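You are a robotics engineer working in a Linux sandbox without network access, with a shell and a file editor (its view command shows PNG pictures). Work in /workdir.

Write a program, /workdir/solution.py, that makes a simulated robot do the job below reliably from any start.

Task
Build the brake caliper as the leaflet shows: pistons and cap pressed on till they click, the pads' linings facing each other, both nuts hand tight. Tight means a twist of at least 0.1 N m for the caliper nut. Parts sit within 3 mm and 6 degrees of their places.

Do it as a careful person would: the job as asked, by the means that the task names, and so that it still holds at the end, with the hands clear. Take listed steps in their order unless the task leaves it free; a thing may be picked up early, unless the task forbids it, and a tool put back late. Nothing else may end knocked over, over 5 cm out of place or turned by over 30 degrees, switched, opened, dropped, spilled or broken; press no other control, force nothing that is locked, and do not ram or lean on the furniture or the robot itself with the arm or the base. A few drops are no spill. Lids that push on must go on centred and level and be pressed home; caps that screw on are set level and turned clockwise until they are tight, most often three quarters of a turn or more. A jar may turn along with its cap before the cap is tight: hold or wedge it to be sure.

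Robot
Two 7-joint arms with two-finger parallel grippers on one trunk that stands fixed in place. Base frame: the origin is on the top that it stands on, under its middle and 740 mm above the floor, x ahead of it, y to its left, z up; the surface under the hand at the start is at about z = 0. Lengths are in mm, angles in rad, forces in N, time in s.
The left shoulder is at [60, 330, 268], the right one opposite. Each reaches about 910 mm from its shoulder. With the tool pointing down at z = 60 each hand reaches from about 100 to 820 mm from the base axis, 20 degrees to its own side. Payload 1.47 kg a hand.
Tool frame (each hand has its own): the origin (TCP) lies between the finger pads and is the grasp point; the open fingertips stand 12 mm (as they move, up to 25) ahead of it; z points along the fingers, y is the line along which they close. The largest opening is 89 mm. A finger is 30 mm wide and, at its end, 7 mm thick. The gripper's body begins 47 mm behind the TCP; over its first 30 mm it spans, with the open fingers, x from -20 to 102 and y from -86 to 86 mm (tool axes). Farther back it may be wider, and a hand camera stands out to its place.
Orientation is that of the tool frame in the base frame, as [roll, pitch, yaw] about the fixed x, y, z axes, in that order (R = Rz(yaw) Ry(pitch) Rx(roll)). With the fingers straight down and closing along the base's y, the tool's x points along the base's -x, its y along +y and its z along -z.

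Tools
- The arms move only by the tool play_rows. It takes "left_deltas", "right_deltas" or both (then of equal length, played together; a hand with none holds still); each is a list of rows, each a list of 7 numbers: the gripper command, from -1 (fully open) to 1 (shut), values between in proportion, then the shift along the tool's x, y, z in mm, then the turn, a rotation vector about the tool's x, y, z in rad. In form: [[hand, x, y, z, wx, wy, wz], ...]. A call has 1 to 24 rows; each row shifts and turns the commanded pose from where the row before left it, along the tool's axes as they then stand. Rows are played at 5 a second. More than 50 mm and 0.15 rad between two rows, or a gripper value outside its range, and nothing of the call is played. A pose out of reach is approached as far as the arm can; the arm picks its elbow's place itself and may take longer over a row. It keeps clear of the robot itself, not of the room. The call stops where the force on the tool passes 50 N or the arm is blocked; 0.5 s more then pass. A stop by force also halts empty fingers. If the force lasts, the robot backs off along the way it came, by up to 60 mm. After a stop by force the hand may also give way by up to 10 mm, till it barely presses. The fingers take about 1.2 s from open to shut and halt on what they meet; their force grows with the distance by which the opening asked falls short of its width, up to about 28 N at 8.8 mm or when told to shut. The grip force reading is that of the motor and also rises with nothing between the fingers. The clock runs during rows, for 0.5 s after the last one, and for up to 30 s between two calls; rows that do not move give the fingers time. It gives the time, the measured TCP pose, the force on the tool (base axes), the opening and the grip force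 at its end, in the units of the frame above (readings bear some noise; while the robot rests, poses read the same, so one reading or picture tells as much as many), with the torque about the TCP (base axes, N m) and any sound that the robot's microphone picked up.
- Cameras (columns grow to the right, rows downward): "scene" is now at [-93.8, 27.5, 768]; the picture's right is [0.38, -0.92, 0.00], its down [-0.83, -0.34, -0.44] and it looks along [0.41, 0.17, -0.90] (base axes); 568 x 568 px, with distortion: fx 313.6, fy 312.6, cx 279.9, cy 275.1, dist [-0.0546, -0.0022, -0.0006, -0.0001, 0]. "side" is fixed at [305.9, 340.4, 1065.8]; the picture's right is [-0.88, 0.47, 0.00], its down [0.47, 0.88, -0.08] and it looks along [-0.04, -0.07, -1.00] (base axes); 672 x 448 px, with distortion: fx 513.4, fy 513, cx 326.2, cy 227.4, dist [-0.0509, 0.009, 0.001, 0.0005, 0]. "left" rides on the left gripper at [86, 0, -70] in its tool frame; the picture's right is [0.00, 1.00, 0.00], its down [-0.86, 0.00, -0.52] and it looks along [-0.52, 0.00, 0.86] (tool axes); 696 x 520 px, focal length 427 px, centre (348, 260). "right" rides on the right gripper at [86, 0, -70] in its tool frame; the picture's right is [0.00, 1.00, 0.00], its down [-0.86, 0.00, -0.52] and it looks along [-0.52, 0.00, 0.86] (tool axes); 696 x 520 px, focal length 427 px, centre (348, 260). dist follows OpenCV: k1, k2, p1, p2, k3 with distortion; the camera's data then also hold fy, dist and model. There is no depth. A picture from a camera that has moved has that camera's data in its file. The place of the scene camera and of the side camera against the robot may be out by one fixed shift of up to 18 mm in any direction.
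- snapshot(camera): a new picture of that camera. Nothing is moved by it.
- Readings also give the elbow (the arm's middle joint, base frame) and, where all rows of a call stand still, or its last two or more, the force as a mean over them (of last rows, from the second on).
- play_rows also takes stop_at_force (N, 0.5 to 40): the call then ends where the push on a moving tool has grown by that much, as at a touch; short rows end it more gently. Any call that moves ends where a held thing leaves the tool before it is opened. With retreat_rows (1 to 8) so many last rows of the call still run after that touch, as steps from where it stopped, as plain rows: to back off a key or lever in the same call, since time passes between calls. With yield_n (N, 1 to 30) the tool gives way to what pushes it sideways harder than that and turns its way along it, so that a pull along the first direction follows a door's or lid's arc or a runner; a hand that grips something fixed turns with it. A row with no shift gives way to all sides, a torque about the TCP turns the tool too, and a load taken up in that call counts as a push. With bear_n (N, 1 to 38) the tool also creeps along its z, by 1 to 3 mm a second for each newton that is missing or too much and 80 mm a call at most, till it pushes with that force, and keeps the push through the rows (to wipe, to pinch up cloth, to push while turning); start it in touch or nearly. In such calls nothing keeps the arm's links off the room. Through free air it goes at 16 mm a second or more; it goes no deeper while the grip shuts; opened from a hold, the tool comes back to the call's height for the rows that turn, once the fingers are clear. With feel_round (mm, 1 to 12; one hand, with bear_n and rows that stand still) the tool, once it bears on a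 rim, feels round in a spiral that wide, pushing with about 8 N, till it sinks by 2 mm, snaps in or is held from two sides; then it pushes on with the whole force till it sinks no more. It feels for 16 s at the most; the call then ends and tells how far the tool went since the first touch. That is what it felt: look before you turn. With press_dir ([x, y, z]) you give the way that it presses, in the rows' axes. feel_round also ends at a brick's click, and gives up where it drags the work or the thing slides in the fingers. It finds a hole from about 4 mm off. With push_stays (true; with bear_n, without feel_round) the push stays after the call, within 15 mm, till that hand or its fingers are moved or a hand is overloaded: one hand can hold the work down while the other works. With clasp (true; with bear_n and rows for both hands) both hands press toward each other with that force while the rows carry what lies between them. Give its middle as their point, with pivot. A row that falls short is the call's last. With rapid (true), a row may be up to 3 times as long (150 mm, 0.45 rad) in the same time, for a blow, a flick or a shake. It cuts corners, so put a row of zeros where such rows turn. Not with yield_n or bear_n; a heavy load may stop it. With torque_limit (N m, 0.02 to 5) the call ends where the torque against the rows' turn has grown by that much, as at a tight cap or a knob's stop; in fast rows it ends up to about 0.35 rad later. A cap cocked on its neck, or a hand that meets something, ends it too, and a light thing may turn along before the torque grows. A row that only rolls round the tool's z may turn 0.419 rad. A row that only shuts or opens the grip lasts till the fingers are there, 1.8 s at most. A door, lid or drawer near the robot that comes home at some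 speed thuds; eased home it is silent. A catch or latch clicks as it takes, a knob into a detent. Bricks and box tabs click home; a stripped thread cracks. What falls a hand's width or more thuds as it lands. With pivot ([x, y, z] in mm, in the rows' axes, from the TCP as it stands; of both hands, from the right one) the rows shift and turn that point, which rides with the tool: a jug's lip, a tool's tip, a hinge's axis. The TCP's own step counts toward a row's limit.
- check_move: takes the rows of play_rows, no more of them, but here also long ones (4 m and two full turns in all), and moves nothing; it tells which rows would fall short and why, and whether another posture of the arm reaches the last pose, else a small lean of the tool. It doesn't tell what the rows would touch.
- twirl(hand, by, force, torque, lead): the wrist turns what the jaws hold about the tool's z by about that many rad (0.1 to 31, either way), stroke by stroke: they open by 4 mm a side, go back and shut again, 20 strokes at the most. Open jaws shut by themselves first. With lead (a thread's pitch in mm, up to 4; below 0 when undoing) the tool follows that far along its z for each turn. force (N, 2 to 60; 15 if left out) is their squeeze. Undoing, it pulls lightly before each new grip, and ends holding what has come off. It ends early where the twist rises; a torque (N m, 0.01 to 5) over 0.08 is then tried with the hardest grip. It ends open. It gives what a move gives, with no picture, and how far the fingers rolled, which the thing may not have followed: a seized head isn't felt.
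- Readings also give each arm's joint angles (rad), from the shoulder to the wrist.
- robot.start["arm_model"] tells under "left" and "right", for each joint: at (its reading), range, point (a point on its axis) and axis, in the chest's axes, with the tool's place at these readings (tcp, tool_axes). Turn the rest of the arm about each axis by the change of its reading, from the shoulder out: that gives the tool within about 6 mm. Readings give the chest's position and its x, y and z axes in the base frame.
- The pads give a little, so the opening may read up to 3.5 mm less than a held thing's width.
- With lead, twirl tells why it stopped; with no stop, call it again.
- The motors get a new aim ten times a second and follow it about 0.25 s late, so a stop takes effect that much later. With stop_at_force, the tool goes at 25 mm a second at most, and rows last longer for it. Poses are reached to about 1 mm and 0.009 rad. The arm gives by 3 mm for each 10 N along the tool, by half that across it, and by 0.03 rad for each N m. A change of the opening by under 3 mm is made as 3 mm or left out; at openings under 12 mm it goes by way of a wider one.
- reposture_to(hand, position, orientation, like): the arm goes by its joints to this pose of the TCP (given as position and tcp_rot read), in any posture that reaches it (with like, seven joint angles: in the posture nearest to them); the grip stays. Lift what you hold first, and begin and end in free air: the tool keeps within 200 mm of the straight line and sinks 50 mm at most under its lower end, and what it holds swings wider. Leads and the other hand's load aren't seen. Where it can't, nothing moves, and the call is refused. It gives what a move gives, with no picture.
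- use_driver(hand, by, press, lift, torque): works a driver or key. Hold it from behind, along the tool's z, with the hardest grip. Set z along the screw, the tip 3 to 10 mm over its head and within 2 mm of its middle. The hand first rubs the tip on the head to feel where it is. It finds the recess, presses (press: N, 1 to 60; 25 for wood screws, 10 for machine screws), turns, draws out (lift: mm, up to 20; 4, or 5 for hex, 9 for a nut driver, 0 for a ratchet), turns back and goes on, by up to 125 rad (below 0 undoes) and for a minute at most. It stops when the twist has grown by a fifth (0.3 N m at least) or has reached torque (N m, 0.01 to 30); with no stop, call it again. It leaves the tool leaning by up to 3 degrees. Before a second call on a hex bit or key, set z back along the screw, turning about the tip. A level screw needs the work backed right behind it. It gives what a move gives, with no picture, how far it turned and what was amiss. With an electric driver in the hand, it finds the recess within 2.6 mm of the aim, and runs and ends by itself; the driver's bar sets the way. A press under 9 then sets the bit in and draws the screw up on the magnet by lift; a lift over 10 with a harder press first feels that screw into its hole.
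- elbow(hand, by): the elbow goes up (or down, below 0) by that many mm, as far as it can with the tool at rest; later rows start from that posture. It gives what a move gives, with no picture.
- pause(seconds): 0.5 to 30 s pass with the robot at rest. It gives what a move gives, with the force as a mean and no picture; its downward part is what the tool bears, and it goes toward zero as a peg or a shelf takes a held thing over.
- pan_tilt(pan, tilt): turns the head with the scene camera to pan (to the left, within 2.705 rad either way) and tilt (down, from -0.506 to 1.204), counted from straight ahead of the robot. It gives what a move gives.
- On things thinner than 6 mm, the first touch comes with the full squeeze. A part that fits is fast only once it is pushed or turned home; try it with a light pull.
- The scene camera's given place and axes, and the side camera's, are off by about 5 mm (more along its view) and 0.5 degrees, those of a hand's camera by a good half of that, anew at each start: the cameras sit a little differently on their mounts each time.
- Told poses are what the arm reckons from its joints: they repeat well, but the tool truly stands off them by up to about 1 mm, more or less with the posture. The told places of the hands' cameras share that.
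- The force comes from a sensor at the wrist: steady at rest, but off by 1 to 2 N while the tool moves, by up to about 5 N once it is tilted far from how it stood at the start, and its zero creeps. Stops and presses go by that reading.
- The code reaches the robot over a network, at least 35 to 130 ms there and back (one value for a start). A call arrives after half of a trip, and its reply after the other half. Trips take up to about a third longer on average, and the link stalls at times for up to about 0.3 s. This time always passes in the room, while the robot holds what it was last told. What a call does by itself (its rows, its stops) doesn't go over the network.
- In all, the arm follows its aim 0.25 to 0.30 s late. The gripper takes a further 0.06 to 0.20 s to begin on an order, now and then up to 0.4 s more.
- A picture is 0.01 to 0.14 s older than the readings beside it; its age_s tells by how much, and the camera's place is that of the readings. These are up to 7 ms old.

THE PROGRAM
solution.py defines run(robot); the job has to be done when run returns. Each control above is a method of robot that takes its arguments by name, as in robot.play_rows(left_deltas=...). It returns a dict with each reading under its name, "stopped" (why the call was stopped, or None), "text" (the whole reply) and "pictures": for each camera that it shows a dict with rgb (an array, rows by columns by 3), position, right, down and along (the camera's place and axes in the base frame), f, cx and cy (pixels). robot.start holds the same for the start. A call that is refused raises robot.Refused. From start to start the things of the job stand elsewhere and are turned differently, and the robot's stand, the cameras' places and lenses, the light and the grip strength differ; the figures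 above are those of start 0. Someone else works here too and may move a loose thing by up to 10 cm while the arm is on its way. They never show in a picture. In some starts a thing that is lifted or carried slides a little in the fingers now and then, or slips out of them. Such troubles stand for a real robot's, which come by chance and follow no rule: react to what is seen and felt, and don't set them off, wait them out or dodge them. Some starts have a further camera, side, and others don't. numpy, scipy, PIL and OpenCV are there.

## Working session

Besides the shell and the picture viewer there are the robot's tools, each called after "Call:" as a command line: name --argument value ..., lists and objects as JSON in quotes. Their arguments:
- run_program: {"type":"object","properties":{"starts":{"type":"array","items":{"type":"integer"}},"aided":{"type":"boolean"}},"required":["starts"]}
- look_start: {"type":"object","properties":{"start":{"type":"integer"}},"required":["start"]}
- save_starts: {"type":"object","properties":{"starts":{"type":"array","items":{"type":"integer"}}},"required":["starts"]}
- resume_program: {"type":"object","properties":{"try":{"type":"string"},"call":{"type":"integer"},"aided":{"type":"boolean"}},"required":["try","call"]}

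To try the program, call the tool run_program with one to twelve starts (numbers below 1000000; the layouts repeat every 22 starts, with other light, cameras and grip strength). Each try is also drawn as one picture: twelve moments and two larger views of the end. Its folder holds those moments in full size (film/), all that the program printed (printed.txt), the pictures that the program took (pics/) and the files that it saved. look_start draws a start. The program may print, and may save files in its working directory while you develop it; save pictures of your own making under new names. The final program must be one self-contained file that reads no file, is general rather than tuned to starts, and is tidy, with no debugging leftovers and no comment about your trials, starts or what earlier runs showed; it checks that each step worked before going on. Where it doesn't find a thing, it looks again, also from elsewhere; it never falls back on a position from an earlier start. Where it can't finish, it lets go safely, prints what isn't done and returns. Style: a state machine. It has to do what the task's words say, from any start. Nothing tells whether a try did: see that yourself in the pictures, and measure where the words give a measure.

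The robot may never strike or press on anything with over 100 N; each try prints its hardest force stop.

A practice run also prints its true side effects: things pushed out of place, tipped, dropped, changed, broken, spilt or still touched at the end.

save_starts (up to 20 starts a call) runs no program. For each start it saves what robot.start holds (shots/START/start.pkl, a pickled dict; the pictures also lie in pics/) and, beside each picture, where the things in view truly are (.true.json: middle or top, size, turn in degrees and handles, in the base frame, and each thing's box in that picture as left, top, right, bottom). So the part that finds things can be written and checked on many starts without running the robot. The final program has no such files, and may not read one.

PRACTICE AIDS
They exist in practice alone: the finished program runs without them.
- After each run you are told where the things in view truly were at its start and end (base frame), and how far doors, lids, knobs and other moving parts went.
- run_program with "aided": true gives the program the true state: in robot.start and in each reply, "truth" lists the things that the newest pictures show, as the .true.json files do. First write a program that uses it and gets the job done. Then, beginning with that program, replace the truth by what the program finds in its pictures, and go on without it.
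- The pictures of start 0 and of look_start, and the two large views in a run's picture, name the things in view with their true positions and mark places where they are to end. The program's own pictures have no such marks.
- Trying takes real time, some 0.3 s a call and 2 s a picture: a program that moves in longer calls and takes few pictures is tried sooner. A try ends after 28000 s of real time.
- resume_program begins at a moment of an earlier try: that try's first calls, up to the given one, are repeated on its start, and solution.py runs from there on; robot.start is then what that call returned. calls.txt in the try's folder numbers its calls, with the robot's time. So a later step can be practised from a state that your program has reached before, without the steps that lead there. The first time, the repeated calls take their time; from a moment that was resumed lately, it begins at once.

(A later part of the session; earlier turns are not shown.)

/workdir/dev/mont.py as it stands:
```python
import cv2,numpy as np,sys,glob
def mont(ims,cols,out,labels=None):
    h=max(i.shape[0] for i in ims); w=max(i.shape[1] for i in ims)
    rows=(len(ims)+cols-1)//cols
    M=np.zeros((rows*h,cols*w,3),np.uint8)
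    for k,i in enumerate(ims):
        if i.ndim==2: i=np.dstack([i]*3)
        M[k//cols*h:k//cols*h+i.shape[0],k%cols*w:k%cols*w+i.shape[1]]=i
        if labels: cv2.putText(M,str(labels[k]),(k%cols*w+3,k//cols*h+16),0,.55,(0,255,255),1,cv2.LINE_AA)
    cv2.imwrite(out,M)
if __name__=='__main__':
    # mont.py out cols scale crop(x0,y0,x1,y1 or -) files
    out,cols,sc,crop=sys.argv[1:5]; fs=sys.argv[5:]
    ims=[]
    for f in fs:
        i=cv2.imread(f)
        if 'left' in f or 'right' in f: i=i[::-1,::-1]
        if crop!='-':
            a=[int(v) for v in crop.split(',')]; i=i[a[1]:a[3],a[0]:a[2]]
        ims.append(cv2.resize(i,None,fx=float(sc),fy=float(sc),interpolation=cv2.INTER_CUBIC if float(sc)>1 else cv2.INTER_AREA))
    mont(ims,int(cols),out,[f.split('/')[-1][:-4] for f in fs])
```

```bash
cd /workdir/dev; cat src/b_shapes.py; cat src/j_plan.py
```

```text
# --------------------------------------------------------------------------- what the things look like

SIDES = (1, -1)
BOARD_TOP, DECK, TOWER_TOP, STUD_TOP = 9.0, 56.0, 84.0, 120.0
BORES = [(18.5 * side, -6.0) for side in SIDES]
PIN_HOLES = [(26.0 * side, 20.5) for side in SIDES]
STUDS = [(57.0 * side, 0.0) for side in SIDES]
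EARS = [(26.0 * side, 18.5) for side in SIDES]
CASTING = hull(rectangle(-40, 40, -28, 28), *[circle(16, stud) for stud in STUDS])


def body_shape():
    deck = hull(rectangle(-40, 40, -28, 28), rectangle(-42.5, 42.5, -26.7, 26.7))
    layers = [Layer(rectangle(-85, 85, -55, 55), 0, 13, edges="t"), Layer(CASTING, 27.5, DECK - 5, edges="b"),
              Layer(deck, DECK - 5, DECK, [circle(3.7, hole) for hole in PIN_HOLES], "t")]
    for side, stud in zip(SIDES, STUDS):
        tower = hull(circle(16, stud), [(42.5 * side, 26.7), (42.5 * side, -26.7)])
        layers += [Layer(tower, DECK - 5, TOWER_TOP, edges="t"),
                   Layer(circle(3.8, stud), TOWER_TOP, STUD_TOP - 1, edges="s"),
                   Layer(circle(3.0, stud), STUD_TOP - 1, STUD_TOP, edges="t")]
    return Shape(layers, 2.0, [Layer(circle(17, bore), DECK, DECK, edges="t") for bore in BORES])


def half_layers(z):
    return [Layer(CASTING, z, z + 22, [circle(4.5, stud) for stud in STUDS], "tb"),
            *[Layer(circle(12.8, (23 * side, 0)), z + 22, z + 25.5, edges="t") for side in SIDES],
            Layer(circle(5.6, corners=12)[1::2], z + 22, z + 27, edges="t"), Layer(circle(2.6), z + 27, z + 36, edges="ts")]


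def pad_shape(plate, lining):
    return Shape([Layer(rectangle(-38, 38, -25.9, 11.1, 4.2), *plate, edges="tb"),
                  *[Layer(rectangle(*sorted((1.05 * side, 35.4 * side)), -23.9, 8.7, 1.2), *lining, edges="tb") for side in SIDES],
                  *[Layer(hull(circle(7.85, ear), circle(7.85, (ear[0], 8))), *plate, [circle(4.3, ear)], "tb") for ear in EARS]], 1.5)


BODY_SHAPE = body_shape()
HALF_SHAPE = Shape(half_layers(0))
CLOSED_BODY_SHAPE = Shape(BODY_SHAPE.layers + half_layers(TOWER_TOP))
LOWER_PAD_SHAPE, UPPER_PAD_SHAPE = pad_shape((0, 4), (4, 8.7)), pad_shape((5, 9), (0, 5))
PISTON_SHAPE = Shape([Layer(circle(14.5), 0, 1.5, edges="b"), Layer(circle(16), 1.5, 10, edges="bs"),
                      Layer(circle(16), 10, 21.4, [circle(12.4)], "s"), Layer(circle(15.6), 21.4, 22, [circle(12.4)], "t")], 1.5)
PISTON_MOUTH = Shape([Layer(circle(12.4), 21.9, 22, edges="t")], 1.5)
PIN_SHAPE = Shape([Layer(circle(1.95), 0, 1.5, edges="b"), Layer(circle(3.4), 1.5, 43.5),
                   Layer(circle(1.95), 43.5, 45, edges="t")], 1.2)
NUT_SHAPE = Shape([Layer(circle(8.5), 0, 1.2, [circle(4.3)], "tb"),
                   Layer(circle(7.5, corners=6), 1.2, 12, [circle(4.3)], "ts")], 1.0)
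CAP_SHAPE = Shape([Layer(circle(6), 0, 11.5), Layer(circle(5), 11.5, 13, edges="t")], 1.0)
CAP_MOUTH = Shape([Layer(circle(3.7), 0, 0.1, edges="b")], 1.0)

SOCKETS = [(45, -50), (85, -50)]
PAD_BOARD_SHAPE = Shape([Layer(rectangle(-115, 115, -90, 90), 0, BOARD_TOP, edges="t"),
                         *[Layer(rectangle(x - 3, x + 3, 18, 62), 8, 16.5, edges="") for x in (-70, -40, 40, 70)],
                         *[Layer(circle(20.5, (x, -50)), 8, 12, [circle(17, (x, -50))], "") for x in (-75, -12)],
                         *[Layer(circle(9, at), 8, 23, [circle(4, at)], "t") for at in SOCKETS]], 4.0)
PARTS_BOARD_SHAPE = Shape([Layer(rectangle(-95, 95, -90, 90), 0, BOARD_TOP, edges="t"),
                           *[Layer(rectangle(x - 4, x + 4, 15, 65), 8, 18, edges="t") for x in (-30, 30)],
                           *[Layer(circle(3.3, (x, -50)), 8, 16, edges="") for x in (-55, 0, 55)]], 4.0)
LEAFLET_SHAPE = Shape([Layer(hull([(75, 0), (73, 0), (-75, 262), (-77, 261)]), -210, 210),
                       Layer(hull([(70, 0), (-118, 0), (-76, 252)]), -205, 205, edges="")], 10.0)


def resting(shape, pose):
    """The pose shifted till the shape stands on the plane z = 0 with its centre over the origin."""
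    return shift(*-apply(pose, shape.centre)[:2], -apply(pose, shape.corners)[:, 2].min()) @ pose


def rests(shape, tilt=0, headings=(0,), spins=(0,)):
    """Ways to lie on the table with the given tilt of the shape's z; the angles are in degrees."""
    return [resting(shape, turn(Z * a) @ turn(Y * b) @ turn(Z * c))
            for a, b, c in np.radians(list(itertools.product(headings, [tilt], spins)))]


def tinted(lowest_hue, highest_hue, saturation):
    """A test for colours between red (hue 0) and yellow (hue 1)."""
    def test(colours, _):
        red, green, blue = np.moveaxis(colours, -1, 0)
        hue = (green - blue) / np.maximum(red - blue, 1)
        return (hue > lowest_hue) & (hue < highest_hue) & (red - blue > saturation * red + 3)
    return test


def black(colours, surroundings):
    return colours.max(-1) < 0.7 * np.percentile(surroundings.max(-1), 70)


def grey(colours, _):
    return ~ORANGE(colours, None)


def unlikeness(colours, surroundings):
    return np.percentile(norm(np.log(colours + 15)[:, None] - np.log(surroundings + 15)), 20, axis=1)


def standing_out(colours, surroundings):
    return (unlikeness(colours, surroundings) > 0.15) & ~ORANGE(colours, None)


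def chrome(colours, surroundings):
    """Much of it mirrors its surroundings, but not all."""
    return np.minimum(1, 2.5 * np.mean((unlikeness(colours, surroundings) > 0.25) & ~ORANGE(colours, None)))


def brass(colours, surroundings):
    return standing_out(colours, surroundings) & tinted(0.4, 1.0, 0.3)(colours, None)


def any_colour(colours, _):
    return np.ones(len(colours), bool)


@dataclass(eq=False)
class Kind:
    """A sort of thing. It mostly lies in the ways `upright` and `fallen`, after a drop also in the `tumbled` ones.

    `wobble` tells how far it may tilt from them.
    """

    name: str
    shape: Shape
    colour: callable
    wobble: float
    upright: list
    fallen: list = field(default_factory=list)
    tumbled: list = field(default_factory=list)


def tumbles(shape, *tilts):
    """Ways for a flat shape to lie upside down or to lean on something."""
    headings = range(0, 360, 10)
    return rests(shape, 180, headings) + [way for tilt in tilts for way in rests(shape, tilt, headings, (0, 90, 180, 270))]


RED, RUST = tinted(-0.4, 0.2, 0.2), tinted(0.14, 0.42, 0.4)
ORANGE, COPPER = tinted(0.12, 0.5, 0.6), tinted(0.1, 0.7, 0.42)
FINELY, COARSELY = range(0, 180, 5), range(0, 360, 20)
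LEAFLET = Kind("leaflet", LEAFLET_SHAPE, any_colour, 0.001, rests(LEAFLET_SHAPE, 90, [90], [90]))
PAD_BOARD = Kind("pad board", PAD_BOARD_SHAPE, any_colour, 0.001, rests(PAD_BOARD_SHAPE, 0, FINELY))
PARTS_BOARD = Kind("parts board", PARTS_BOARD_SHAPE, any_colour, 0.001, rests(PARTS_BOARD_SHAPE, 0, FINELY))
BODY = Kind("caliper body", BODY_SHAPE, any_colour, 0.001, rests(BODY_SHAPE, 0, FINELY))
CLOSED_BODY = replace(BODY, shape=CLOSED_BODY_SHAPE)
HALF = Kind("outer half", HALF_SHAPE, RED, 0.2, rests(HALF_SHAPE, 0, FINELY), [], tumbles(HALF_SHAPE, 35, 90, 155))
LOWER_PAD, UPPER_PAD = (Kind(f"pad with its lining {side}", shape, colour, 0.1, rests(shape, 0, range(0, 360, 6)), [],
                             tumbles(shape, 30, 65, 115, 150))
                        for side, shape, colour in (("up", LOWER_PAD_SHAPE, grey), ("down", UPPER_PAD_SHAPE, COPPER)))
PISTON = Kind("piston", PISTON_SHAPE, chrome, 0.05, rests(PISTON_SHAPE),
              rests(PISTON_SHAPE, 90, range(0, 360, 10)) + rests(PISTON_SHAPE, 180),
              [way for tilt in (25, 65, 115, 155) for way in rests(PISTON_SHAPE, tilt, COARSELY)])
PIN = Kind("pin", PIN_SHAPE, brass, 0.05, rests(PIN_SHAPE), rests(PIN_SHAPE, 90, FINELY), rests(PIN_SHAPE, 70, range(0, 360, 5)))
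NUT = Kind("nut", NUT_SHAPE, standing_out, 0.15, rests(NUT_SHAPE, 0, range(0, 60, 15)),
           rests(NUT_SHAPE, 37, COARSELY, (0, 30)) + rests(NUT_SHAPE, 98, COARSELY, (0, 30)), rests(NUT_SHAPE, 180, range(0, 60, 15)))
CAP = Kind("cap", CAP_SHAPE, black, 0.05, rests(CAP_SHAPE), rests(CAP_SHAPE, 90, COARSELY), rests(CAP_SHAPE, 180))
FLAT_PARTS = (LOWER_PAD, UPPER_PAD, HALF)
# These parts have much the same outline either way up; a mark on their top (1) or bottom (-1) tells which it is.
MARKS = {PISTON: (PISTON_MOUTH, 1), CAP: (CAP_MOUTH, -1), HALF: (Shape(HALF_SHAPE.layers[-2:], 1.0), 1)}


@dataclass(eq=False)
class Thing:
    kind: Kind
    pose: np.ndarray
    score: float = 0.0

    @property
    def shape(self):
        return self.kind.shape

    @property
    def centre(self):
        return apply(self.pose, self.shape.centre)

    def distance(self, points):
        return self.shape.distance(apply(inverse(self.pose), points))

    def holds_place_of(self, other):
        """Whether the other thing's centre lies in this one or in its hollow."""
        core = np.ptp(self.shape.corners, axis=0).min() / 2 if self.kind in (PISTON, NUT) else 0
        return min(self.distance(other.centre), norm(self.centre - other.centre) - core) < 2

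    def hides(self, points, eye):
        return self.shape.hides(*(apply(inverse(self.pose), p) for p in (points, eye)))


# --------------------------------------------------------------------------- choosing views, grasps and places

@dataclass
class Grip:
    """Where the jaws take a part, and how far behind their tips that point lies.

    `faces` are the turns about its z at which it offers that width, `twins` those that leave it looking the same.
    Where room is short the jaws may take it `spare` mm higher up, or `sideways` mm off their middle.
    A `roll` (a rotation vector) turns them away from its z. In a `rough` grip it may shift.
    """

    point: tuple
    width: float
    inset: float
    faces: range
    twins: range
    spare: float = 0.0
    sideways: float = 11.0
    squeezed_to: float = 0.0
    roll: tuple = (0, 0, 0)
    rough: bool = False


ANY_TURN, HALF_TURN, NO_TURN = range(0, 360, 15), range(0, 360, 180), range(1)
GRIPS = {PISTON: Grip((0, 0, 16), 32, 6, ANY_TURN, ANY_TURN, spare=3),
         PIN: Grip((0, 0, 38), 6.8, 8, ANY_TURN, ANY_TURN),
         LOWER_PAD: Grip((0, -7.4, 2), 37, 2, HALF_TURN, NO_TURN, sideways=0),
         UPPER_PAD: Grip((0, -7.4, 7), 37, 5.5, HALF_TURN, NO_TURN, sideways=0),
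         HALF: Grip((0, 0, 12), 56, 8, HALF_TURN, HALF_TURN, spare=7, sideways=0),
         NUT: Grip((0, 0, 7), 13, 4.8, range(0, 360, 60), ANY_TURN),
         CAP: Grip((0, 0, 8), 12.2, 5, ANY_TURN, ANY_TURN, squeezed_to=9.0)}
# These grips serve to move a part that lies awkwardly, not to seat it.
PAD_MAKESHIFTS = [Grip((0, -7.4, 4.4), 37, 3.6, HALF_TURN, NO_TURN), Grip((0, -7.4, 4.4), 76, 3.6, range(90, 360, 180), NO_TURN)]
MAKESHIFTS = {LOWER_PAD: PAD_MAKESHIFTS, UPPER_PAD: PAD_MAKESHIFTS,
              PIN: [replace(GRIPS[PIN], point=(0, 0, z), inset=2.6) for z in (7, 22.5, 38)],
              HALF: [*(replace(GRIPS[HALF], point=(23 * side, 0, 11)) for side in SIDES),
                     *(replace(GRIPS[HALF], point=(46 * side, 0, 11), rough=True) for side in SIDES),
                     Grip((0, 0, 32), 5.5, 4, range(0, 360, 30), NO_TURN, sideways=0, rough=True),
                     *(Grip((26 * side, 0, 12), 24.5, 3, HALF_TURN, NO_TURN, sideways=0, roll=X * PI / 2) for side in SIDES)]}
MEETING_POINT = (310, 0, 230)
LEANS = np.radians((0, 10, -10, 20, -20, 30, -30, 45, -45))
HOVER = 50.0


@dataclass
class Plan:
    """How a part is taken: `grasp` is its pose in the tool frame.

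    If it cannot go straight to its seat, `layover` is where it is set down, or where the other hand takes it by `relay`.
    """

    arm: Arm
    posture: np.ndarray
    grip: Grip
    grasp: np.ndarray
    opening: float
    layover: np.ndarray = None
    relay: "Plan" = None
    returns: int = 0


def cost_of(option):
    return option[0]


def lean_of(tool):
    return angle_between(tool[:3, 2], -Z)


def descent(tool, height=HOVER):
    return [shift(z=height) @ tool, tool]


def thrust(tool):
    return [tool @ shift(z=-2 * HOVER), tool]


def viewpoint(target, bearing, distance, lean):
    """The tool pose at which the hand camera looks at the target from that distance."""
    return shift(*target) @ turn(Z * bearing) @ turn(Y * lean) @ DOWN @ shift(*-apply(NOMINAL_MOUNT, distance * Z))


def viewpoint_pair(arms, target, distance, variant=0):
    """An arm and two of its postures that show the target from different sides."""
    best = np.inf, None, None
    for farther, arm, lean in itertools.product((0, 50, 110), arms, (0.0, 0.3, 0.75)):
        if best[0] < 2.5 + farther / 25 + 3 * lean:
            continue
        for bearing in np.arange(8) * PI / 4 + 0.3 * variant:
            first, second = (viewpoint(target, bearing + side * 0.6, distance + farther, lean) for side in SIDES)
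            posture, cost = arm.posture_for([first])
            if cost < best[0]:
                following, more = arm.posture_for([second], start=posture)
                cost += more + farther / 25 + 3 * lean + 2 * np.cos(bearing - 2.4 * variant) * (variant > 0)
                best = min(best, (cost, arm, [posture, following]), key=cost_of)
    if best[1] is None:
        raise Setback("no way to look at it")
    return best[1:]


def holds(part, grip):
    """Tool poses at which the jaws would hold the part as it lies: (penalty, pose, grip) triples."""
    pose = part.pose @ shift(*grip.point) @ turn(grip.roll)
    axis, flat = pose[:3, 2], part.kind in FLAT_PARTS
    across, stances = unit(np.cross(axis, Z)), []
    if abs(axis[2]) > 0.6 or flat:
        stances += [(-axis * np.copysign(1, axis[2]), pose[:3, :3] @ turn(Z * angle)[:3, 1], raised)
                    for angle in np.radians(grip.faces) for raised in {0, grip.spare}]
    if abs(axis[2]) < 0.95 and not flat:
        stances += [(-Z, across * side, 0) for side in SIDES]
    if abs(axis[2]) < 0.3 and part.kind in (NUT, CAP):
        stances += [(-Z, np.cross(across, Z) * side, raised) for side in SIDES for raised in (0, 7)]
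    skews, offsets = ((0, 20, -20), (11, 7.5, -7.5, -11)) if part.kind is NUT else ((0,), (grip.sideways, -grip.sideways))
    for (down, closing, raised), lean, skew in itertools.product(stances, LEANS, skews):
        jaws = frame(np.c_[np.cross(closing, down), closing, down], pose[:3, 3] - raised * down)
        jaws = jaws @ turn(Z * np.radians(skew)) @ turn(Y * lean)
        low_corner = np.clip(-40 * jaws[2, 0], -grip.sideways, grip.sideways)
        for offset in {low_corner, *offsets}:
            penalty = raised + 15 * (offset != low_corner) + 2 * abs(skew) + grip.rough * (20 + abs(grip.point[0]))
            yield penalty, jaws @ shift(-offset, 0, grip.inset - finger_length(grip.width)), grip


def cornerwise(part, grip):
    """The grip made over for level jaws, which meet a tilted flat part at two of its edges."""
    across = turn(Z * np.radians(grip.faces[0]))[:3, 1]
    slope = np.arctan(part.pose[2, :3] @ across / part.pose[2, 2])
    thickness = part.shape.layers[0].z1 - part.shape.layers[0].z0
    width, drop = turn(Z * -abs(slope))[:2, :2] @ (grip.width, thickness)
    return replace(grip, width=width, inset=abs(drop) / 2 + 4, spare=0, roll=slope * np.cross(Z, across), rough=True)


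def all_holds(part):
    grips = [GRIPS[part.kind], *MAKESHIFTS.get(part.kind, ())]
    if part.kind in FLAT_PARTS and 0.7 < abs(part.pose[2, 2]) < 0.99:
        grips += [cornerwise(part, grip) for grip in grips if not grip.rough and not any(grip.roll)]
    return [hold for grip in grips for hold in holds(part, grip)]


def fouls(part, tool, gap):
    """Whether the open hand would land on the part on its way down."""
    balls = placed_balls(tool[None, :3, :3], tool[:3, 3] + np.outer((0, 8, 18, 30), Z), np.vstack(hand_balls(gap)))
    return (part.distance(balls[..., :3]) - balls[..., 3]).min() < -1.5


def pinches_flange(part, grasp):
    x, y, z = np.abs(apply(grasp, part.shape.points)).T
    return part.kind is NUT and ((x < 14.6) & (y > 7.7) & (z < finger_length(GRIPS[NUT].width) - 1.3)).any()


def pickups(rig, part, options):
    """Those of the holds that an arm can take the part with: (cost, plan) pairs, the cheapest first."""
    found = []
    for penalty, hold, grip in options:
        for shallower, play in itertools.product((0, 0.3, 0.7, 1, 1.2) if part.kind is NUT else (0, 0.3, 0.7), (16, 8)):
            tool, opening = shift(z=shallower * grip.inset) @ hold, min(grip.width + play, WIDEST)
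            if rig.room.admits(tool, (grip.width, opening), [part]) and not fouls(part, tool, opening):
                break
        else:
            continue
        may_wedge_out = abs(part.pose[2, 2]) < 0.6 and abs(part.pose[:3, 2] @ tool[:3, 1]) < 0.5
        for arm in rig.arms:
            posture, cost = arm.posture_for(descent(tool), opening + 1)
            if posture is not None:
                cost += 16 / play + (60 if may_wedge_out else 6) * shallower + penalty / 10
                found.append((cost, Plan(arm, posture, grip, inverse(tool) @ part.pose, opening)))
    return sorted(found, key=cost_of)


def approach(arm, grasp, part, step, body, start=None):
    """How the arm best brings a part so held to its seat: the cost, the seat's twin, and the tool's way."""
    grip, best = GRIPS[part.kind], (np.inf, None, None)
    for angle in np.radians(grip.twins):
        seat = step.seat @ turn(Z * angle)
        tool = body.pose @ shift(z=step.let_go) @ seat @ inverse(grasp)
        way = descent(tool, step.entry - step.let_go + HOVER)
        if arm.room.admits(tool, (grip.width, grip.width + 10), [part]):
            outlook = abs(tool[:3, 0] @ body.pose[:3, 0]) * (part.kind is PIN)
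            best = min(best, (arm.posture_for(way, grip.width + 10, start)[1] + outlook, seat, way), key=cost_of)
    return best


def direct_plan(rig, part, step, body):
    """A grasp with which one arm can take the part and also seat it; the more upright the hand, the better."""
    options, best = [], (np.inf, None)
    for penalty, tool, grip in holds(part, GRIPS[part.kind]):
        lean = 5 * round(np.degrees(lean_of(step.seat @ inverse(part.pose) @ tool)) / 5)
        if lean <= step.most_lean and not pinches_flange(part, inverse(tool) @ part.pose):
            options.append((penalty + lean, tool, grip))
    for penalty, alike in itertools.groupby(sorted(options, key=cost_of), key=cost_of):
        if best[0] > 6 + penalty / 10:
            for cost, plan in pickups(rig, part, alike)[:8]:
                cost += approach(plan.arm, plan.grasp, part, step, body, plan.posture)[0]
                best = min(best, (cost, plan), key=cost_of)
    return best[1]


def upright_way(arms, point, gap, strokes):
    """An arm and its way down that puts the fingertips on the point, with room to roll by the first stroke that fits."""
    for stroke in strokes:
        options = []
        for arm, bearing in itertools.product(arms, np.arange(12) * PI / 6):
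            tool = shift(*point) @ turn(Z * bearing) @ DOWN @ shift(z=-finger_length(gap))
            rolls = [tool @ turn(Z * stroke * share) for share in (0.25, 0.5, -0.25, -0.5) if stroke]
            options.append((arm.posture_for(descent(tool) + rolls, gap)[1], arm, descent(tool) + rolls))
        cost, arm, way = min(options, key=cost_of)
        if cost < np.inf:
            return arm, way
    raise Setback("neither hand can stand upright there")


def free_spots(room, part):
    """Level, empty places where the part could be set down, the handiest first."""
    spots, heaps = [], [thing for thing in room.things if thing.kind.name == "cloth"]
    for place in itertools.product(range(180, 381, 20), range(-460, 500, 20)):
        ring = np.vstack([circle(part.shape.radius * size + more, place, 16) for size, more in ((0.4, 0), (1, 0), (1, 8), (1, 16))])
        floors = {room.floor(NUT, point) for point in ring[-16::2]}
        if len(floors) > 1 or any(heap.distance([*place, 5]) < part.shape.radius + 60 for heap in heaps):
            continue
        if room.clearance(np.c_[ring, np.tile((min(floors) + 5, 0), (len(ring), 1))], [part]) > 4.5:
            spots.append(np.array([*place, min(floors)]))
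    spots.sort(key=lambda spot: norm(spot[:2] - (290, part.centre[1] / 3)))
    kept = []
    for spot in spots:
        if all(norm(spot - other) > 45 for other in [*kept, part.centre]):
            kept.append(spot)
    return kept[:12]


def place_for(plan, part, lying, spots):
    """A pose at one of the spots, tilted like `lying`, in which the arm can leave a part that it holds by the plan."""
    arm, gaps = plan.arm, (plan.grip.width, plan.opening)
    for spot in spots:
        places = [shift(*spot) @ turn(Z * bearing) @ resting(part.shape, frame(lying[:3, :3])) for bearing in np.arange(12) * PI / 6]
        costs = [arm.posture_for(descent(tool), plan.opening, plan.posture)[1] if arm.room.admits(tool, gaps, [part]) else np.inf
                 for tool in places @ inverse(plan.grasp)]
        if min(costs) < np.inf:
            return places[np.argmin(costs)]
    return None


def hands_clash(*plans):
    """Whether two hands would touch as they take the same part, or let it go."""
    swept = []
    for plan in plans:
        tool = inverse(plan.grasp)
        balls = np.vstack([*hand_balls(plan.grip.width), *hand_balls(plan.opening)])
        swept.append(placed_balls(tool[None, :3, :3], apply(tool, np.outer((2, -15, -30), Z)), balls).reshape(-1, 4))
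    return gap_between(*swept) < 10


def handover_plan(rig, part):
    """A grasp of a flat part that lies the wrong way up, and how the other hand takes it over and lays it down aright."""
    if part.kind not in FLAT_PARTS or part.pose[2, 2] > 0.2:
        return None
    upright, spots = Thing(part.kind, np.eye(4)), free_spots(rig.room, part)
    square = [(tool, grip) for penalty, tool, grip in all_holds(upright) if penalty == 0 and lean_of(tool) < 0.01]
    firm = [hold for hold in all_holds(part) if not hold[2].rough]
    for (_, plan), (tool, grip) in itertools.product(pickups(rig, part, firm), square):
        giver, taker = plan.arm, plan.arm.other
        relay, best = Plan(taker, None, grip, inverse(tool), min(grip.width + 16, WIDEST)), np.inf
        for roll in [] if hands_clash(plan, relay) else np.arange(8) * PI / 4:
            offer = shift(*MEETING_POINT) @ turn(X * np.sign(giver.shoulder[1]) * PI / 2) @ turn(Z * roll)
            posture, cost = taker.posture_for(thrust(offer @ plan.grasp @ tool), relay.opening)
            cost += giver.posture_for(thrust(offer)[::-1], plan.opening, plan.posture)[1]
            if cost < best:
                best, plan.layover, relay.posture = cost, offer @ plan.grasp, posture
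        if best < np.inf:
            relay.layover = place_for(relay, part, upright.pose, spots)
        if relay.layover is not None:
            return replace(plan, relay=relay)
    return None


def layover_plan(rig, part):
    """A grasp and a place on the table where the part can be left more upright, or at least within better reach."""
    spots, options = free_spots(rig.room, part), []
    good_enough = max((angle_between(part.pose[:3, 2], Z) - 0.8) * (part.kind not in FLAT_PARTS), 0.01)
    for cost, plan in pickups(rig, part, all_holds(part)):
        options.append((cost + 40, plan, part.pose))
        for pitch in [aligning(plan.grasp[:3, 2], -Z), *(turn(Y * angle) for angle in np.radians(range(-75, 76, 5)))]:
            lying = resting(part.shape, frame((DOWN @ pitch @ plan.grasp)[:3, :3]))
            left_over = angle_between(lying[:3, 2], Z)
            tool = shift(-300) @ lying @ inverse(plan.grasp)
            steady = left_over > 1.3 or not pinches_flange(part, plan.grasp)
            if left_over < good_enough and steady and rig.room.admits(tool, (plan.grip.width, plan.opening), [part]):
                options.append((cost + 15 * left_over + 2 * lean_of(tool), plan, lying))
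    for _, plan, lying in sorted(options, key=cost_of)[:60]:
        place = place_for(plan, part, lying, spots)
        if place is not None:
            return replace(plan, layover=place)
    return None
```

```bash
cd /workdir/dev; cat common.py; cat build.sh; cat dbg.py; cat exp_stress2.py
```

```text
import glob,os,sys,pickle
D=os.path.dirname(os.path.abspath(__file__)); sys.path.insert(0,D)
for _f in sorted(glob.glob(D+'/src/*.py')): exec(compile(open(_f).read(),_f,'exec'))
from mont import mont
np.set_printoptions(precision=2,suppress=True,linewidth=200)
def camT(c): return frame(Rotation.from_matrix(np.array([c['right'],c['down'],c['along']]).T).as_matrix(),c['position'])
def tcpT(o,h): return frame(Rotation.from_euler('xyz',o[h+'_tcp_rot']).as_matrix(),o[h+'_position'])
_a=np.arcsin(.517)
M0=frame(np.array([[0,1,0],[-np.cos(_a),0,-np.sin(_a)],[-np.sin(_a),0,np.cos(_a)]]).T,[86,0,-70])
def overlay(view,items,size=400,pad=10,flip=True,gamma=1,oo=False,box=None):
    px=[drawn_edges(view,s,p,outline_only=oo)[1] for s,p in items]; al=np.vstack(px)
    lo,hi=(al.min(0)-pad,al.max(0)+pad) if box is None else (np.array(box[:2]),np.array(box[2:])); k=size/(hi-lo).max()
    A=np.float32([[k,0,-lo[0]*k],[0,k,-lo[1]*k]])
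    im=cv2.warpAffine(np.ascontiguousarray(view.rgb[:,:,::-1]),A,tuple(np.ceil((hi-lo)*k).astype(int)),flags=cv2.INTER_CUBIC)
    if gamma!=1: im=(255*(im/255.)**gamma).astype(np.uint8)
    for i,p in enumerate(px):
        for q in (p-lo)*k: cv2.circle(im,tuple(np.round(q*16).astype(int)),10,[(0,255,0),(255,255,0),(255,0,255)][i%3],-1,cv2.LINE_AA,4)
    return np.ascontiguousarray(im[::-1,::-1]) if flip else im
import re as _re
def _parts():
    s=open(D+'/src/g_arm.py').read(); s=s[s.index('    def spare('):]; s=s[:s.index('\n\n')]
    s=s.replace('return np.min([','return np.array([').replace('], axis=0)',']).T').replace('def spare','def parts')
    exec('if 1:\n'+s,globals()); Arm.parts=parts
_parts()
class FakeRobot:
    def __init__(s,n): s.start=pickle.load(open(f'/workdir/shots/{n}/start.pkl','rb'))
def load_views(run):
    run=rundir(run); out=[]
    for name in sorted(glob.glob(run+'/views*.pkl')):
      with open(name,'rb') as f:
        while True:
            try: out.append(pickle.load(f))
            except EOFError: break
    return out
def mkview(d):
    v=View(dict(d,rgb=cv2.imdecode(d['png'],1)),d['pose']); v.d=d
    for finger in finger_corners(d['gap']): cv2.fillConvexPoly(v.blind,cv2.convexHull(v.project(apply(d['tool'],finger)).round().astype(np.int32)),1)
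    return v
def show(run,ids,cols=3,scale=.6,crop=None,gamma=1,out='/workdir/v/a.png'):
    V=load_views(run); ims=[]
    for i in ids:
        im=cv2.imdecode(V[i]['png'],1)[::-1,::-1,::-1]
        if crop: im=im[crop[1]:crop[3],crop[0]:crop[2]]
        im=(255*(im/255.)**gamma).astype(np.uint8)
        ims.append(cv2.resize(im,None,fx=scale,fy=scale,interpolation=cv2.INTER_AREA if scale<1 else cv2.INTER_CUBIC))
    mont(ims,cols,out,list(ids))

def rundir(run):
    if isinstance(run,str): return run
    if isinstance(run,tuple): return f'/workdir/runs/{run[0]:03d}_start{run[1]}'
    return glob.glob(f'/workdir/runs/{int(run):03d}_*')[0]
KINDS={k.name:k for k in (BODY,HALF,LOWER_PAD,UPPER_PAD,PISTON,PIN,NUT,CAP,PAD_BOARD,PARTS_BOARD,LEAFLET)}
def things_of(d):
    return [Thing(KINDS[n],d['tool']@d['grasp'] if held else p) for n,p,held in d['things'] if n in KINDS]
def held_of(d):
    return next((Thing(KINDS[n],d['tool']@d['grasp']) for n,p,held in d['things'] if held),None)
def body_of(d): return next(t for t in things_of(d) if t.kind is BODY)
import json
def scene_of(run,k=1):
    f=sorted(glob.glob(rundir(run)+'/pics/*scene.png'),key=lambda s:int(os.path.basename(s).split('_')[0]))[k]
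    c=json.load(open(f[:-3]+'json')); c['rgb']=cv2.imread(f)[:,:,::-1].copy()
    return View(c,frame(np.transpose([c[k] for k in ('right','down','along')]),c['position']))
def picks_of(run):
    out=[]
    with open(rundir(run)+'/picks.pkl','rb') as f:
        while True:
            try: out.append(pickle.load(f))
            except EOFError: return out
def job_at(d):
    job=Job(type('R',(FakeRobot,),{'Refused':KeyError})(0)); job.room.things=[]; job.room.back,job.room.right=d['walls']; steps=iter(job.steps)
    for a,q in zip(job.rig.arms,d['q']): job.rig.reading[a.name+'_joint angles']=q
    for n,p,s,part,fitted,lay in d['things']:
        t=Thing(KINDS[n] if lay is None else Kind('cloth',Shape([Layer(*l) for l in lay],20),None,0,[]),p,s); job.room.things.append(t)
        if part: job.part=t
        if fitted: st=next(steps); st.part=t; st.done=True
    job.body=job.room.all(BODY)[0]; return job
#!/bin/bash
# build.sh [extra files...] : solution.py = src + extras
cd /workdir; cat dev/src/*.py "$@" > solution.py; python3 -c "import ast;ast.parse(open('solution.py').read())"; wc -l solution.py


# ---- development hooks
import pickle, time
_LOG = open('log.txt', 'w'); _RIG = []; _SHOTS = []
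def log(*a):
    with np.printoptions(precision=2, suppress=True, linewidth=220):
        print(f"{_RIG[-1].reading['time_s']:.0f}" if _RIG else '', *[round(float(v), 2) if isinstance(v, (float, np.floating)) else v for v in a], file=_LOG, flush=True)
def P(pose): return np.r_[pose[:3, 3], np.degrees(rotvec(pose))]
def DP(a, b): return difference(a, b) * [1, 1, 1, 57.3, 57.3, 57.3]
_init = Rig.__init__
def _rig_init(self, robot):
    _init(self, robot); _RIG.append(self)
Rig.__init__ = _rig_init
_CALLS = open('trace.txt', 'w'); _call = Rig.call
def _rig_call(self, control, **k):
    r = _call(self, control, **k)
    h = k.get('hand') or ('left' if 'left_deltas' in k else 'right')
    o = {a: b for a, b in k.items() if 'deltas' not in a and a not in ('like', 'orientation', 'hand', 'position')}
    print(r['time_s'], control, h, o, r[h + '_position'], 'F', r[h + '_force'], 'M', r[h + '_moment'], 'gap', r[h + '_finger_gap'], r[h + '_grip_force'], (r['stopped'] or '').split(';')[0].replace('the force on the tool changed by as much as was asked', 'TOUCH'), r[h + '_joint angles'] if 'block' in (r['stopped'] or '') else '',
          {a: b for a, b in r.items() if not a.startswith(('left', 'right', 'chest', 'head', 'stop')) and a not in ('text', 'pictures', 'truth', 'time_s', 'stopped')} or '', file=_CALLS, flush=True)
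    return r
Rig.call = _rig_call
_look = Arm.look
def _arm_look(self):
    v = _look(self); v.number = len(_SHOTS); _SHOTS.append(1)
    with open(f'views{v.number // 50:02d}.pkl', 'ab') as f:
        pickle.dump(dict(png=cv2.imencode('.png', v.rgb)[1], f=v.focal[0], cx=v.middle[0] + .5, cy=v.middle[1] + .5, pose=v.pose, tool=self.pose, gap=self.gap, arm=self.name, t=self.rig.reading['time_s'],
                         things=[(getattr(getattr(t, 'kind', None), 'name', '?'), t.pose, t is self.load) for t in self.room.things], grasp=self.grasp), f)
    print(f'v{v.number}', end=' ', file=_LOG)
    return v
Arm.look = _arm_look
import traceback
_TN = {'piston': 'brake piston', 'pin': 'pad pin', 'pad with its lining up': 'brake pad', 'pad with its lining down': 'brake pad', 'outer half': 'outer caliper half', 'nut': 'caliper nut', 'cap': 'bleed nipple cap'}
def truth(job):
    T = job.rig.reading.get('truth') or []
    b = [t for t in T if t['name'] == 'caliper body']
    if not b or not job.part: return
    B = shift(*b[0]['centre'][:2]) @ turn(Z * np.radians(b[0]['yaw']))
    log('   TRUE body', b[0]['centre'][:2], b[0]['yaw'], *[(apply(inverse(B), t['centre']).round(1).tolist(), t['tilt']) for t in T if t['name'] == _TN[job.part.kind.name] and norm(apply(inverse(B), t['centre'])[:2]) < 75])
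def _wrap(cls, name, after, before=lambda *a: None):
    f = getattr(cls, name) if cls else globals()[name]
    def g(*a, **k):
        pre = before(*a); t = time.process_time()
        try: r = f(*a, **k)
        except Exception as e:
            before is globals().get('_dump') or log('!!', name, repr(e)); raise
        after(r, pre, time.process_time() - t, *a); return r
    g.__name__ = name
    if cls: setattr(cls, name, g)
    else: globals()[name] = g
def _state(r, p, t, j, n):
    x = ()
    if n == 'inspect': x = (j.part.centre, 'tilt', np.degrees(np.arccos(min(1, j.part.pose[2, 2]))), 'score', j.part.score)
    if n == 'pick' and j.plan: x = (j.plan.arm.name, P(j.plan.grasp)[:3], 'lean', np.degrees(lean_of(j.plan.arm.pose)), 'gap', j.plan.arm.gap, j.plan.arm.read('grip_force'), 'q6', j.plan.arm.posture[5], '' if j.plan.layover is None else ('LAYOVER', j.plan.layover[:3, 3], np.degrees(np.arccos(min(1, j.plan.layover[2, 2]))).round()))
    if n == 'survey': x = [f"{t.kind.name[-6:]}{t.centre.round().astype(int).tolist()}{t.score:.2f}" for t in j.room.things]
    if n in ('press', 'screw'): x = (j.step.fast,)
    if n == 'insert': x = ('q6', j.plan.arm.posture[5])
    log('==', n, p, f'cpu{t:.0f}', *x)
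    if n == 'check': truth(j)
if 'Job' in globals():
    for _n in ('survey', 'inspect', 'pick', 'hand_over', 'set_down', 'insert', 'press', 'screw', 'check', 'recover', 'finish'):
        _wrap(Job, _n, lambda r, p, t, j, n=_n: _state(r, p, t, j, n), lambda j: j.step.kind.name[-9:] if j.step else '')
    _wrap(Job, 'refit_body', lambda r, p, t, j, v, *a: log('   body', DP(j.body.pose, p), 'z', j.body.pose[2, 3], rated(v, BODY, j.body.pose, j.fitted).score, rated(v, BODY, j.body.pose @ turn(PI * Z), j.fitted).score if a else ''), lambda j, *a: j.body.pose.copy())
    _wrap(Job, 'release', lambda *a: None, lambda j, arm, play: arm.load and log('   release', DP(arm.pose @ arm.grasp, j.part.pose), 'F', arm.read('force')))
    _wrap(None, 'grasp_seen', lambda r, p, t, v, s, g, o: log('   grasp', DP(r, g), likeness(v, s, r, o)[0], 'SLID' if norm(DP(r, g) * [1, 1, 1, .3, .3, .3]) > 2 else ''))
    _wrap(None, 'pinned_down', lambda r, p, t, v, k, poses, *a: log('   pinned', k.name[-9:], r.centre - apply(poses[0][1], k.shape.centre), 'tilt', np.degrees(angle_between(r.pose[:3, 2], poses[0][1][:3, 2])), r.score))
    _wrap(Arm, 'level_route_to', lambda r, p, t, *a: r or log('   NOT LEVEL', t))
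    _wrap(Job, 'rummage', lambda r, p, t, j, *a: log('   rummage cpu', t, j.room.things[-1].centre, j.room.things[-1].pose[2, 2], j.room.things[-1].score))
    _pd = pinned_down
    def pinned_down(views, kind, poses, others=()): return _pd(views, kind, list(poses), others)
    def _dump(j):
        with open('picks.pkl', 'ab') as f:
            pickle.dump(dict(t=j.rig.reading['time_s'], things=[(t.kind.name, t.pose, t.score, t is j.part, t in j.fitted, [(l.outline, l.z0, l.z1) for l in t.shape.layers] if t.kind.name == 'cloth' else None) for t in j.room.things],
                             walls=(j.room.back, j.room.right), done=sum(s.done for s in j.steps), q=[a.posture for a in j.rig.arms], refused=[a.refused for a in j.rig.arms]), f)
    _wrap(Job, 'pick', lambda *a: None, _dump)


# ---- practice: forced drops within the whole job
_rng = []
_insert = Job.insert
_DROPPED = set()
def _forced(job):
    arm, step, part = job.plan.arm, job.step, job.part
    if not _rng:
        _rng.append(np.random.default_rng(int(abs(job.rig.robot.start['pictures']['left']['f']) * 1000)))
    rng = _rng[0]; first = id(step) not in _DROPPED; _DROPPED.add(id(step))
    if not first or rng.random() > 0.55:
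        return _insert(job)
    _, seat, way = approach(arm, job.plan.grasp, part, step, job.body)
    goal, _ = arm.posture_for(way, arm.gap)
    route = arm.level_route_to(goal) or arm.route_to(goal)
    k = max(rng.integers(-1, len(route)), 0)
    for q in route[:k]: arm.swing(q)
    arm.move(arm.pose @ turn(Y * rng.uniform(-.2, .2)) @ turn(X * rng.uniform(-.1, .1)), 10)
    to = arm.aim.copy(); d = arm.tool(route[k])[:3, 3] - to[:3, 3]; to[:3, 3] += d * min(1, rng.uniform(10, 75) / norm(d))
    rows = arm.rows_to(to, norm(to[:3, 3] - arm.aim[:3, 3]) / 3.5)
    arm.load = None; arm.command = 1 - 2 * (GRIPS[part.kind].width + 10) / WIDEST
    for r in rows: r[0] = arm.command
    log('DROP', part.kind.name, k, len(route), arm.pose[:3, 3])
    arm.play(rows); arm.aim = arm.pose; part.pose = arm.pose @ arm.grasp
    raise Setback(f"FORCED")
Job.insert = _forced
```

```bash
cd /workdir/dev; cat sl.sh; for s in 431 433 434; do echo "--- $s"; W=170 ./sl.sh 042 $s | tail -n 14; done
```

```text
#!/bin/bash
# sl.sh RUN START from to : short log
grep -v "pinned\|   body \|grasp \[\|release\|== check\|== recover\|NOT LEVEL\|TRUE\|== survey" /workdir/runs/$1_start$2/log.txt | sed -E 's/v[0-9]+ //g; s/ +/ /g; s/, /,/g; s/pad with its lining/pad/; s/array|np.float64|Setback//g; s/([0-9]\.[0-9])[0-9]( |\])/\1\2/g' | awk -v a=${3:-0} -v b=${4:-99999} '$1>=a && $1<=b' | cut -c1-${W:-150}
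--- 431
900 rummage cpu 28.6 [320.4 213.2 49.9] -0.8 0.44
944 !! inspect ('the piston is not where it was')
1046 rummage cpu 48.3 [ 85.8 -22.8 11.2] -1.0 0.75
1087 == inspect piston cpu5 [ 85.2 -22.4 10.3] tilt 179.0 score 0.71
1087 !! pick ('no way to take the piston')
1217 rummage cpu 52.9 [ 85.8 -21.8 11.1] -1.0 0.77
1259 !! inspect ('the piston is not where it was')
1362 rummage cpu 30.1 [327.0 247.8 41.8] -0.0 0.45
1400 !! inspect ('the piston is not where it was')
1503 rummage cpu 49.1 [75.0 -7.4 12.5] -0.0 0.51
1541 == inspect piston cpu5 [ 85.9 -22.1 11.0] tilt 178.4 score 0.8
1541 !! pick ('no way to take the piston')
1671 rummage cpu 46.4 [208.3 -54.2 64.8] 1.0 0.48
1713 == inspect piston cpu6 [ 261.1 -101.7 15.2] tilt 92.7 score 0.5
--- 433
774 == set_down piston cpu3
786 == inspect piston cpu5 [ 278.7 -119.4 10.9] tilt 0.0 score 0.81
803 == pick piston cpu2 left [ 0. -0. 34.8] lean 0.0 gap 31.4 27.8 q6 0.7 
956 == insert piston cpu3 q6 0.97
966 == press piston cpu1 False
998 == press piston cpu1 True
1020 == inspect pin cpu1 [174.8 378.5 31.8] tilt 0.1 score 0.83
1052 == pick pin cpu14 left [ 2. 0. 52.7] lean 20.1 gap 6.7 27.2 q6 1.5 
1053 DROP pin 0 2 [190.2 378.8 109.1]
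1147 rummage cpu 32.9 [187.8 354.8 12.4] 0.0 0.6
1187 == inspect pin cpu3 [173.8 338.7 31.0] tilt 0.5 score 0.76
1214 == pick pin cpu10 left [ 2. 0. 52.7] lean 20.4 gap 6.7 27.7 q6 1.5 
1232 == insert pin cpu1 q6 1.24
1256 == inspect pin cpu6 [187.6 354.2 12.0] tilt 90.1 score 0.63
--- 434
1327 == insert lining up cpu1 q6 0.96
1362 == inspect ning down cpu4 [270.5 375.8 21.4 ] tilt 0.0 score 0.9
1380 == pick ning down cpu1 right [-1.5 7.4 27.4] lean 9.9 gap 36.6 28.0 q6 1.0 
1384 DROP pad down 3 4 [238.6 239.7 181.5]
1476 rummage cpu 159.6 [336.2 175.8 17.5] -0.9 0.89
1528 == inspect ning down cpu9 [336.4 175.7 15.2] tilt 163.7 score 0.82
1528 !! pick ('no way to take the pad down')
1642 rummage cpu 130.9 [215.4 267.0 103.6 ] -0.4 0.62
1682 !! inspect ('the pad down is not where it was')
1797 rummage cpu 138.9 [336.4 175.7 17.3 ] -0.9 0.89
1835 == inspect ning down cpu8 [336.4 175.9 17.2] tilt 162.8 score 0.87
1835 !! pick ('no way to take the pad down')
1946 rummage cpu 108.0 [336.7 176.3 17.1] -0.9 0.76
1987 == inspect ning down cpu9 [336.4 175.9 16.8 ] tilt 162.9 score 0.83
```

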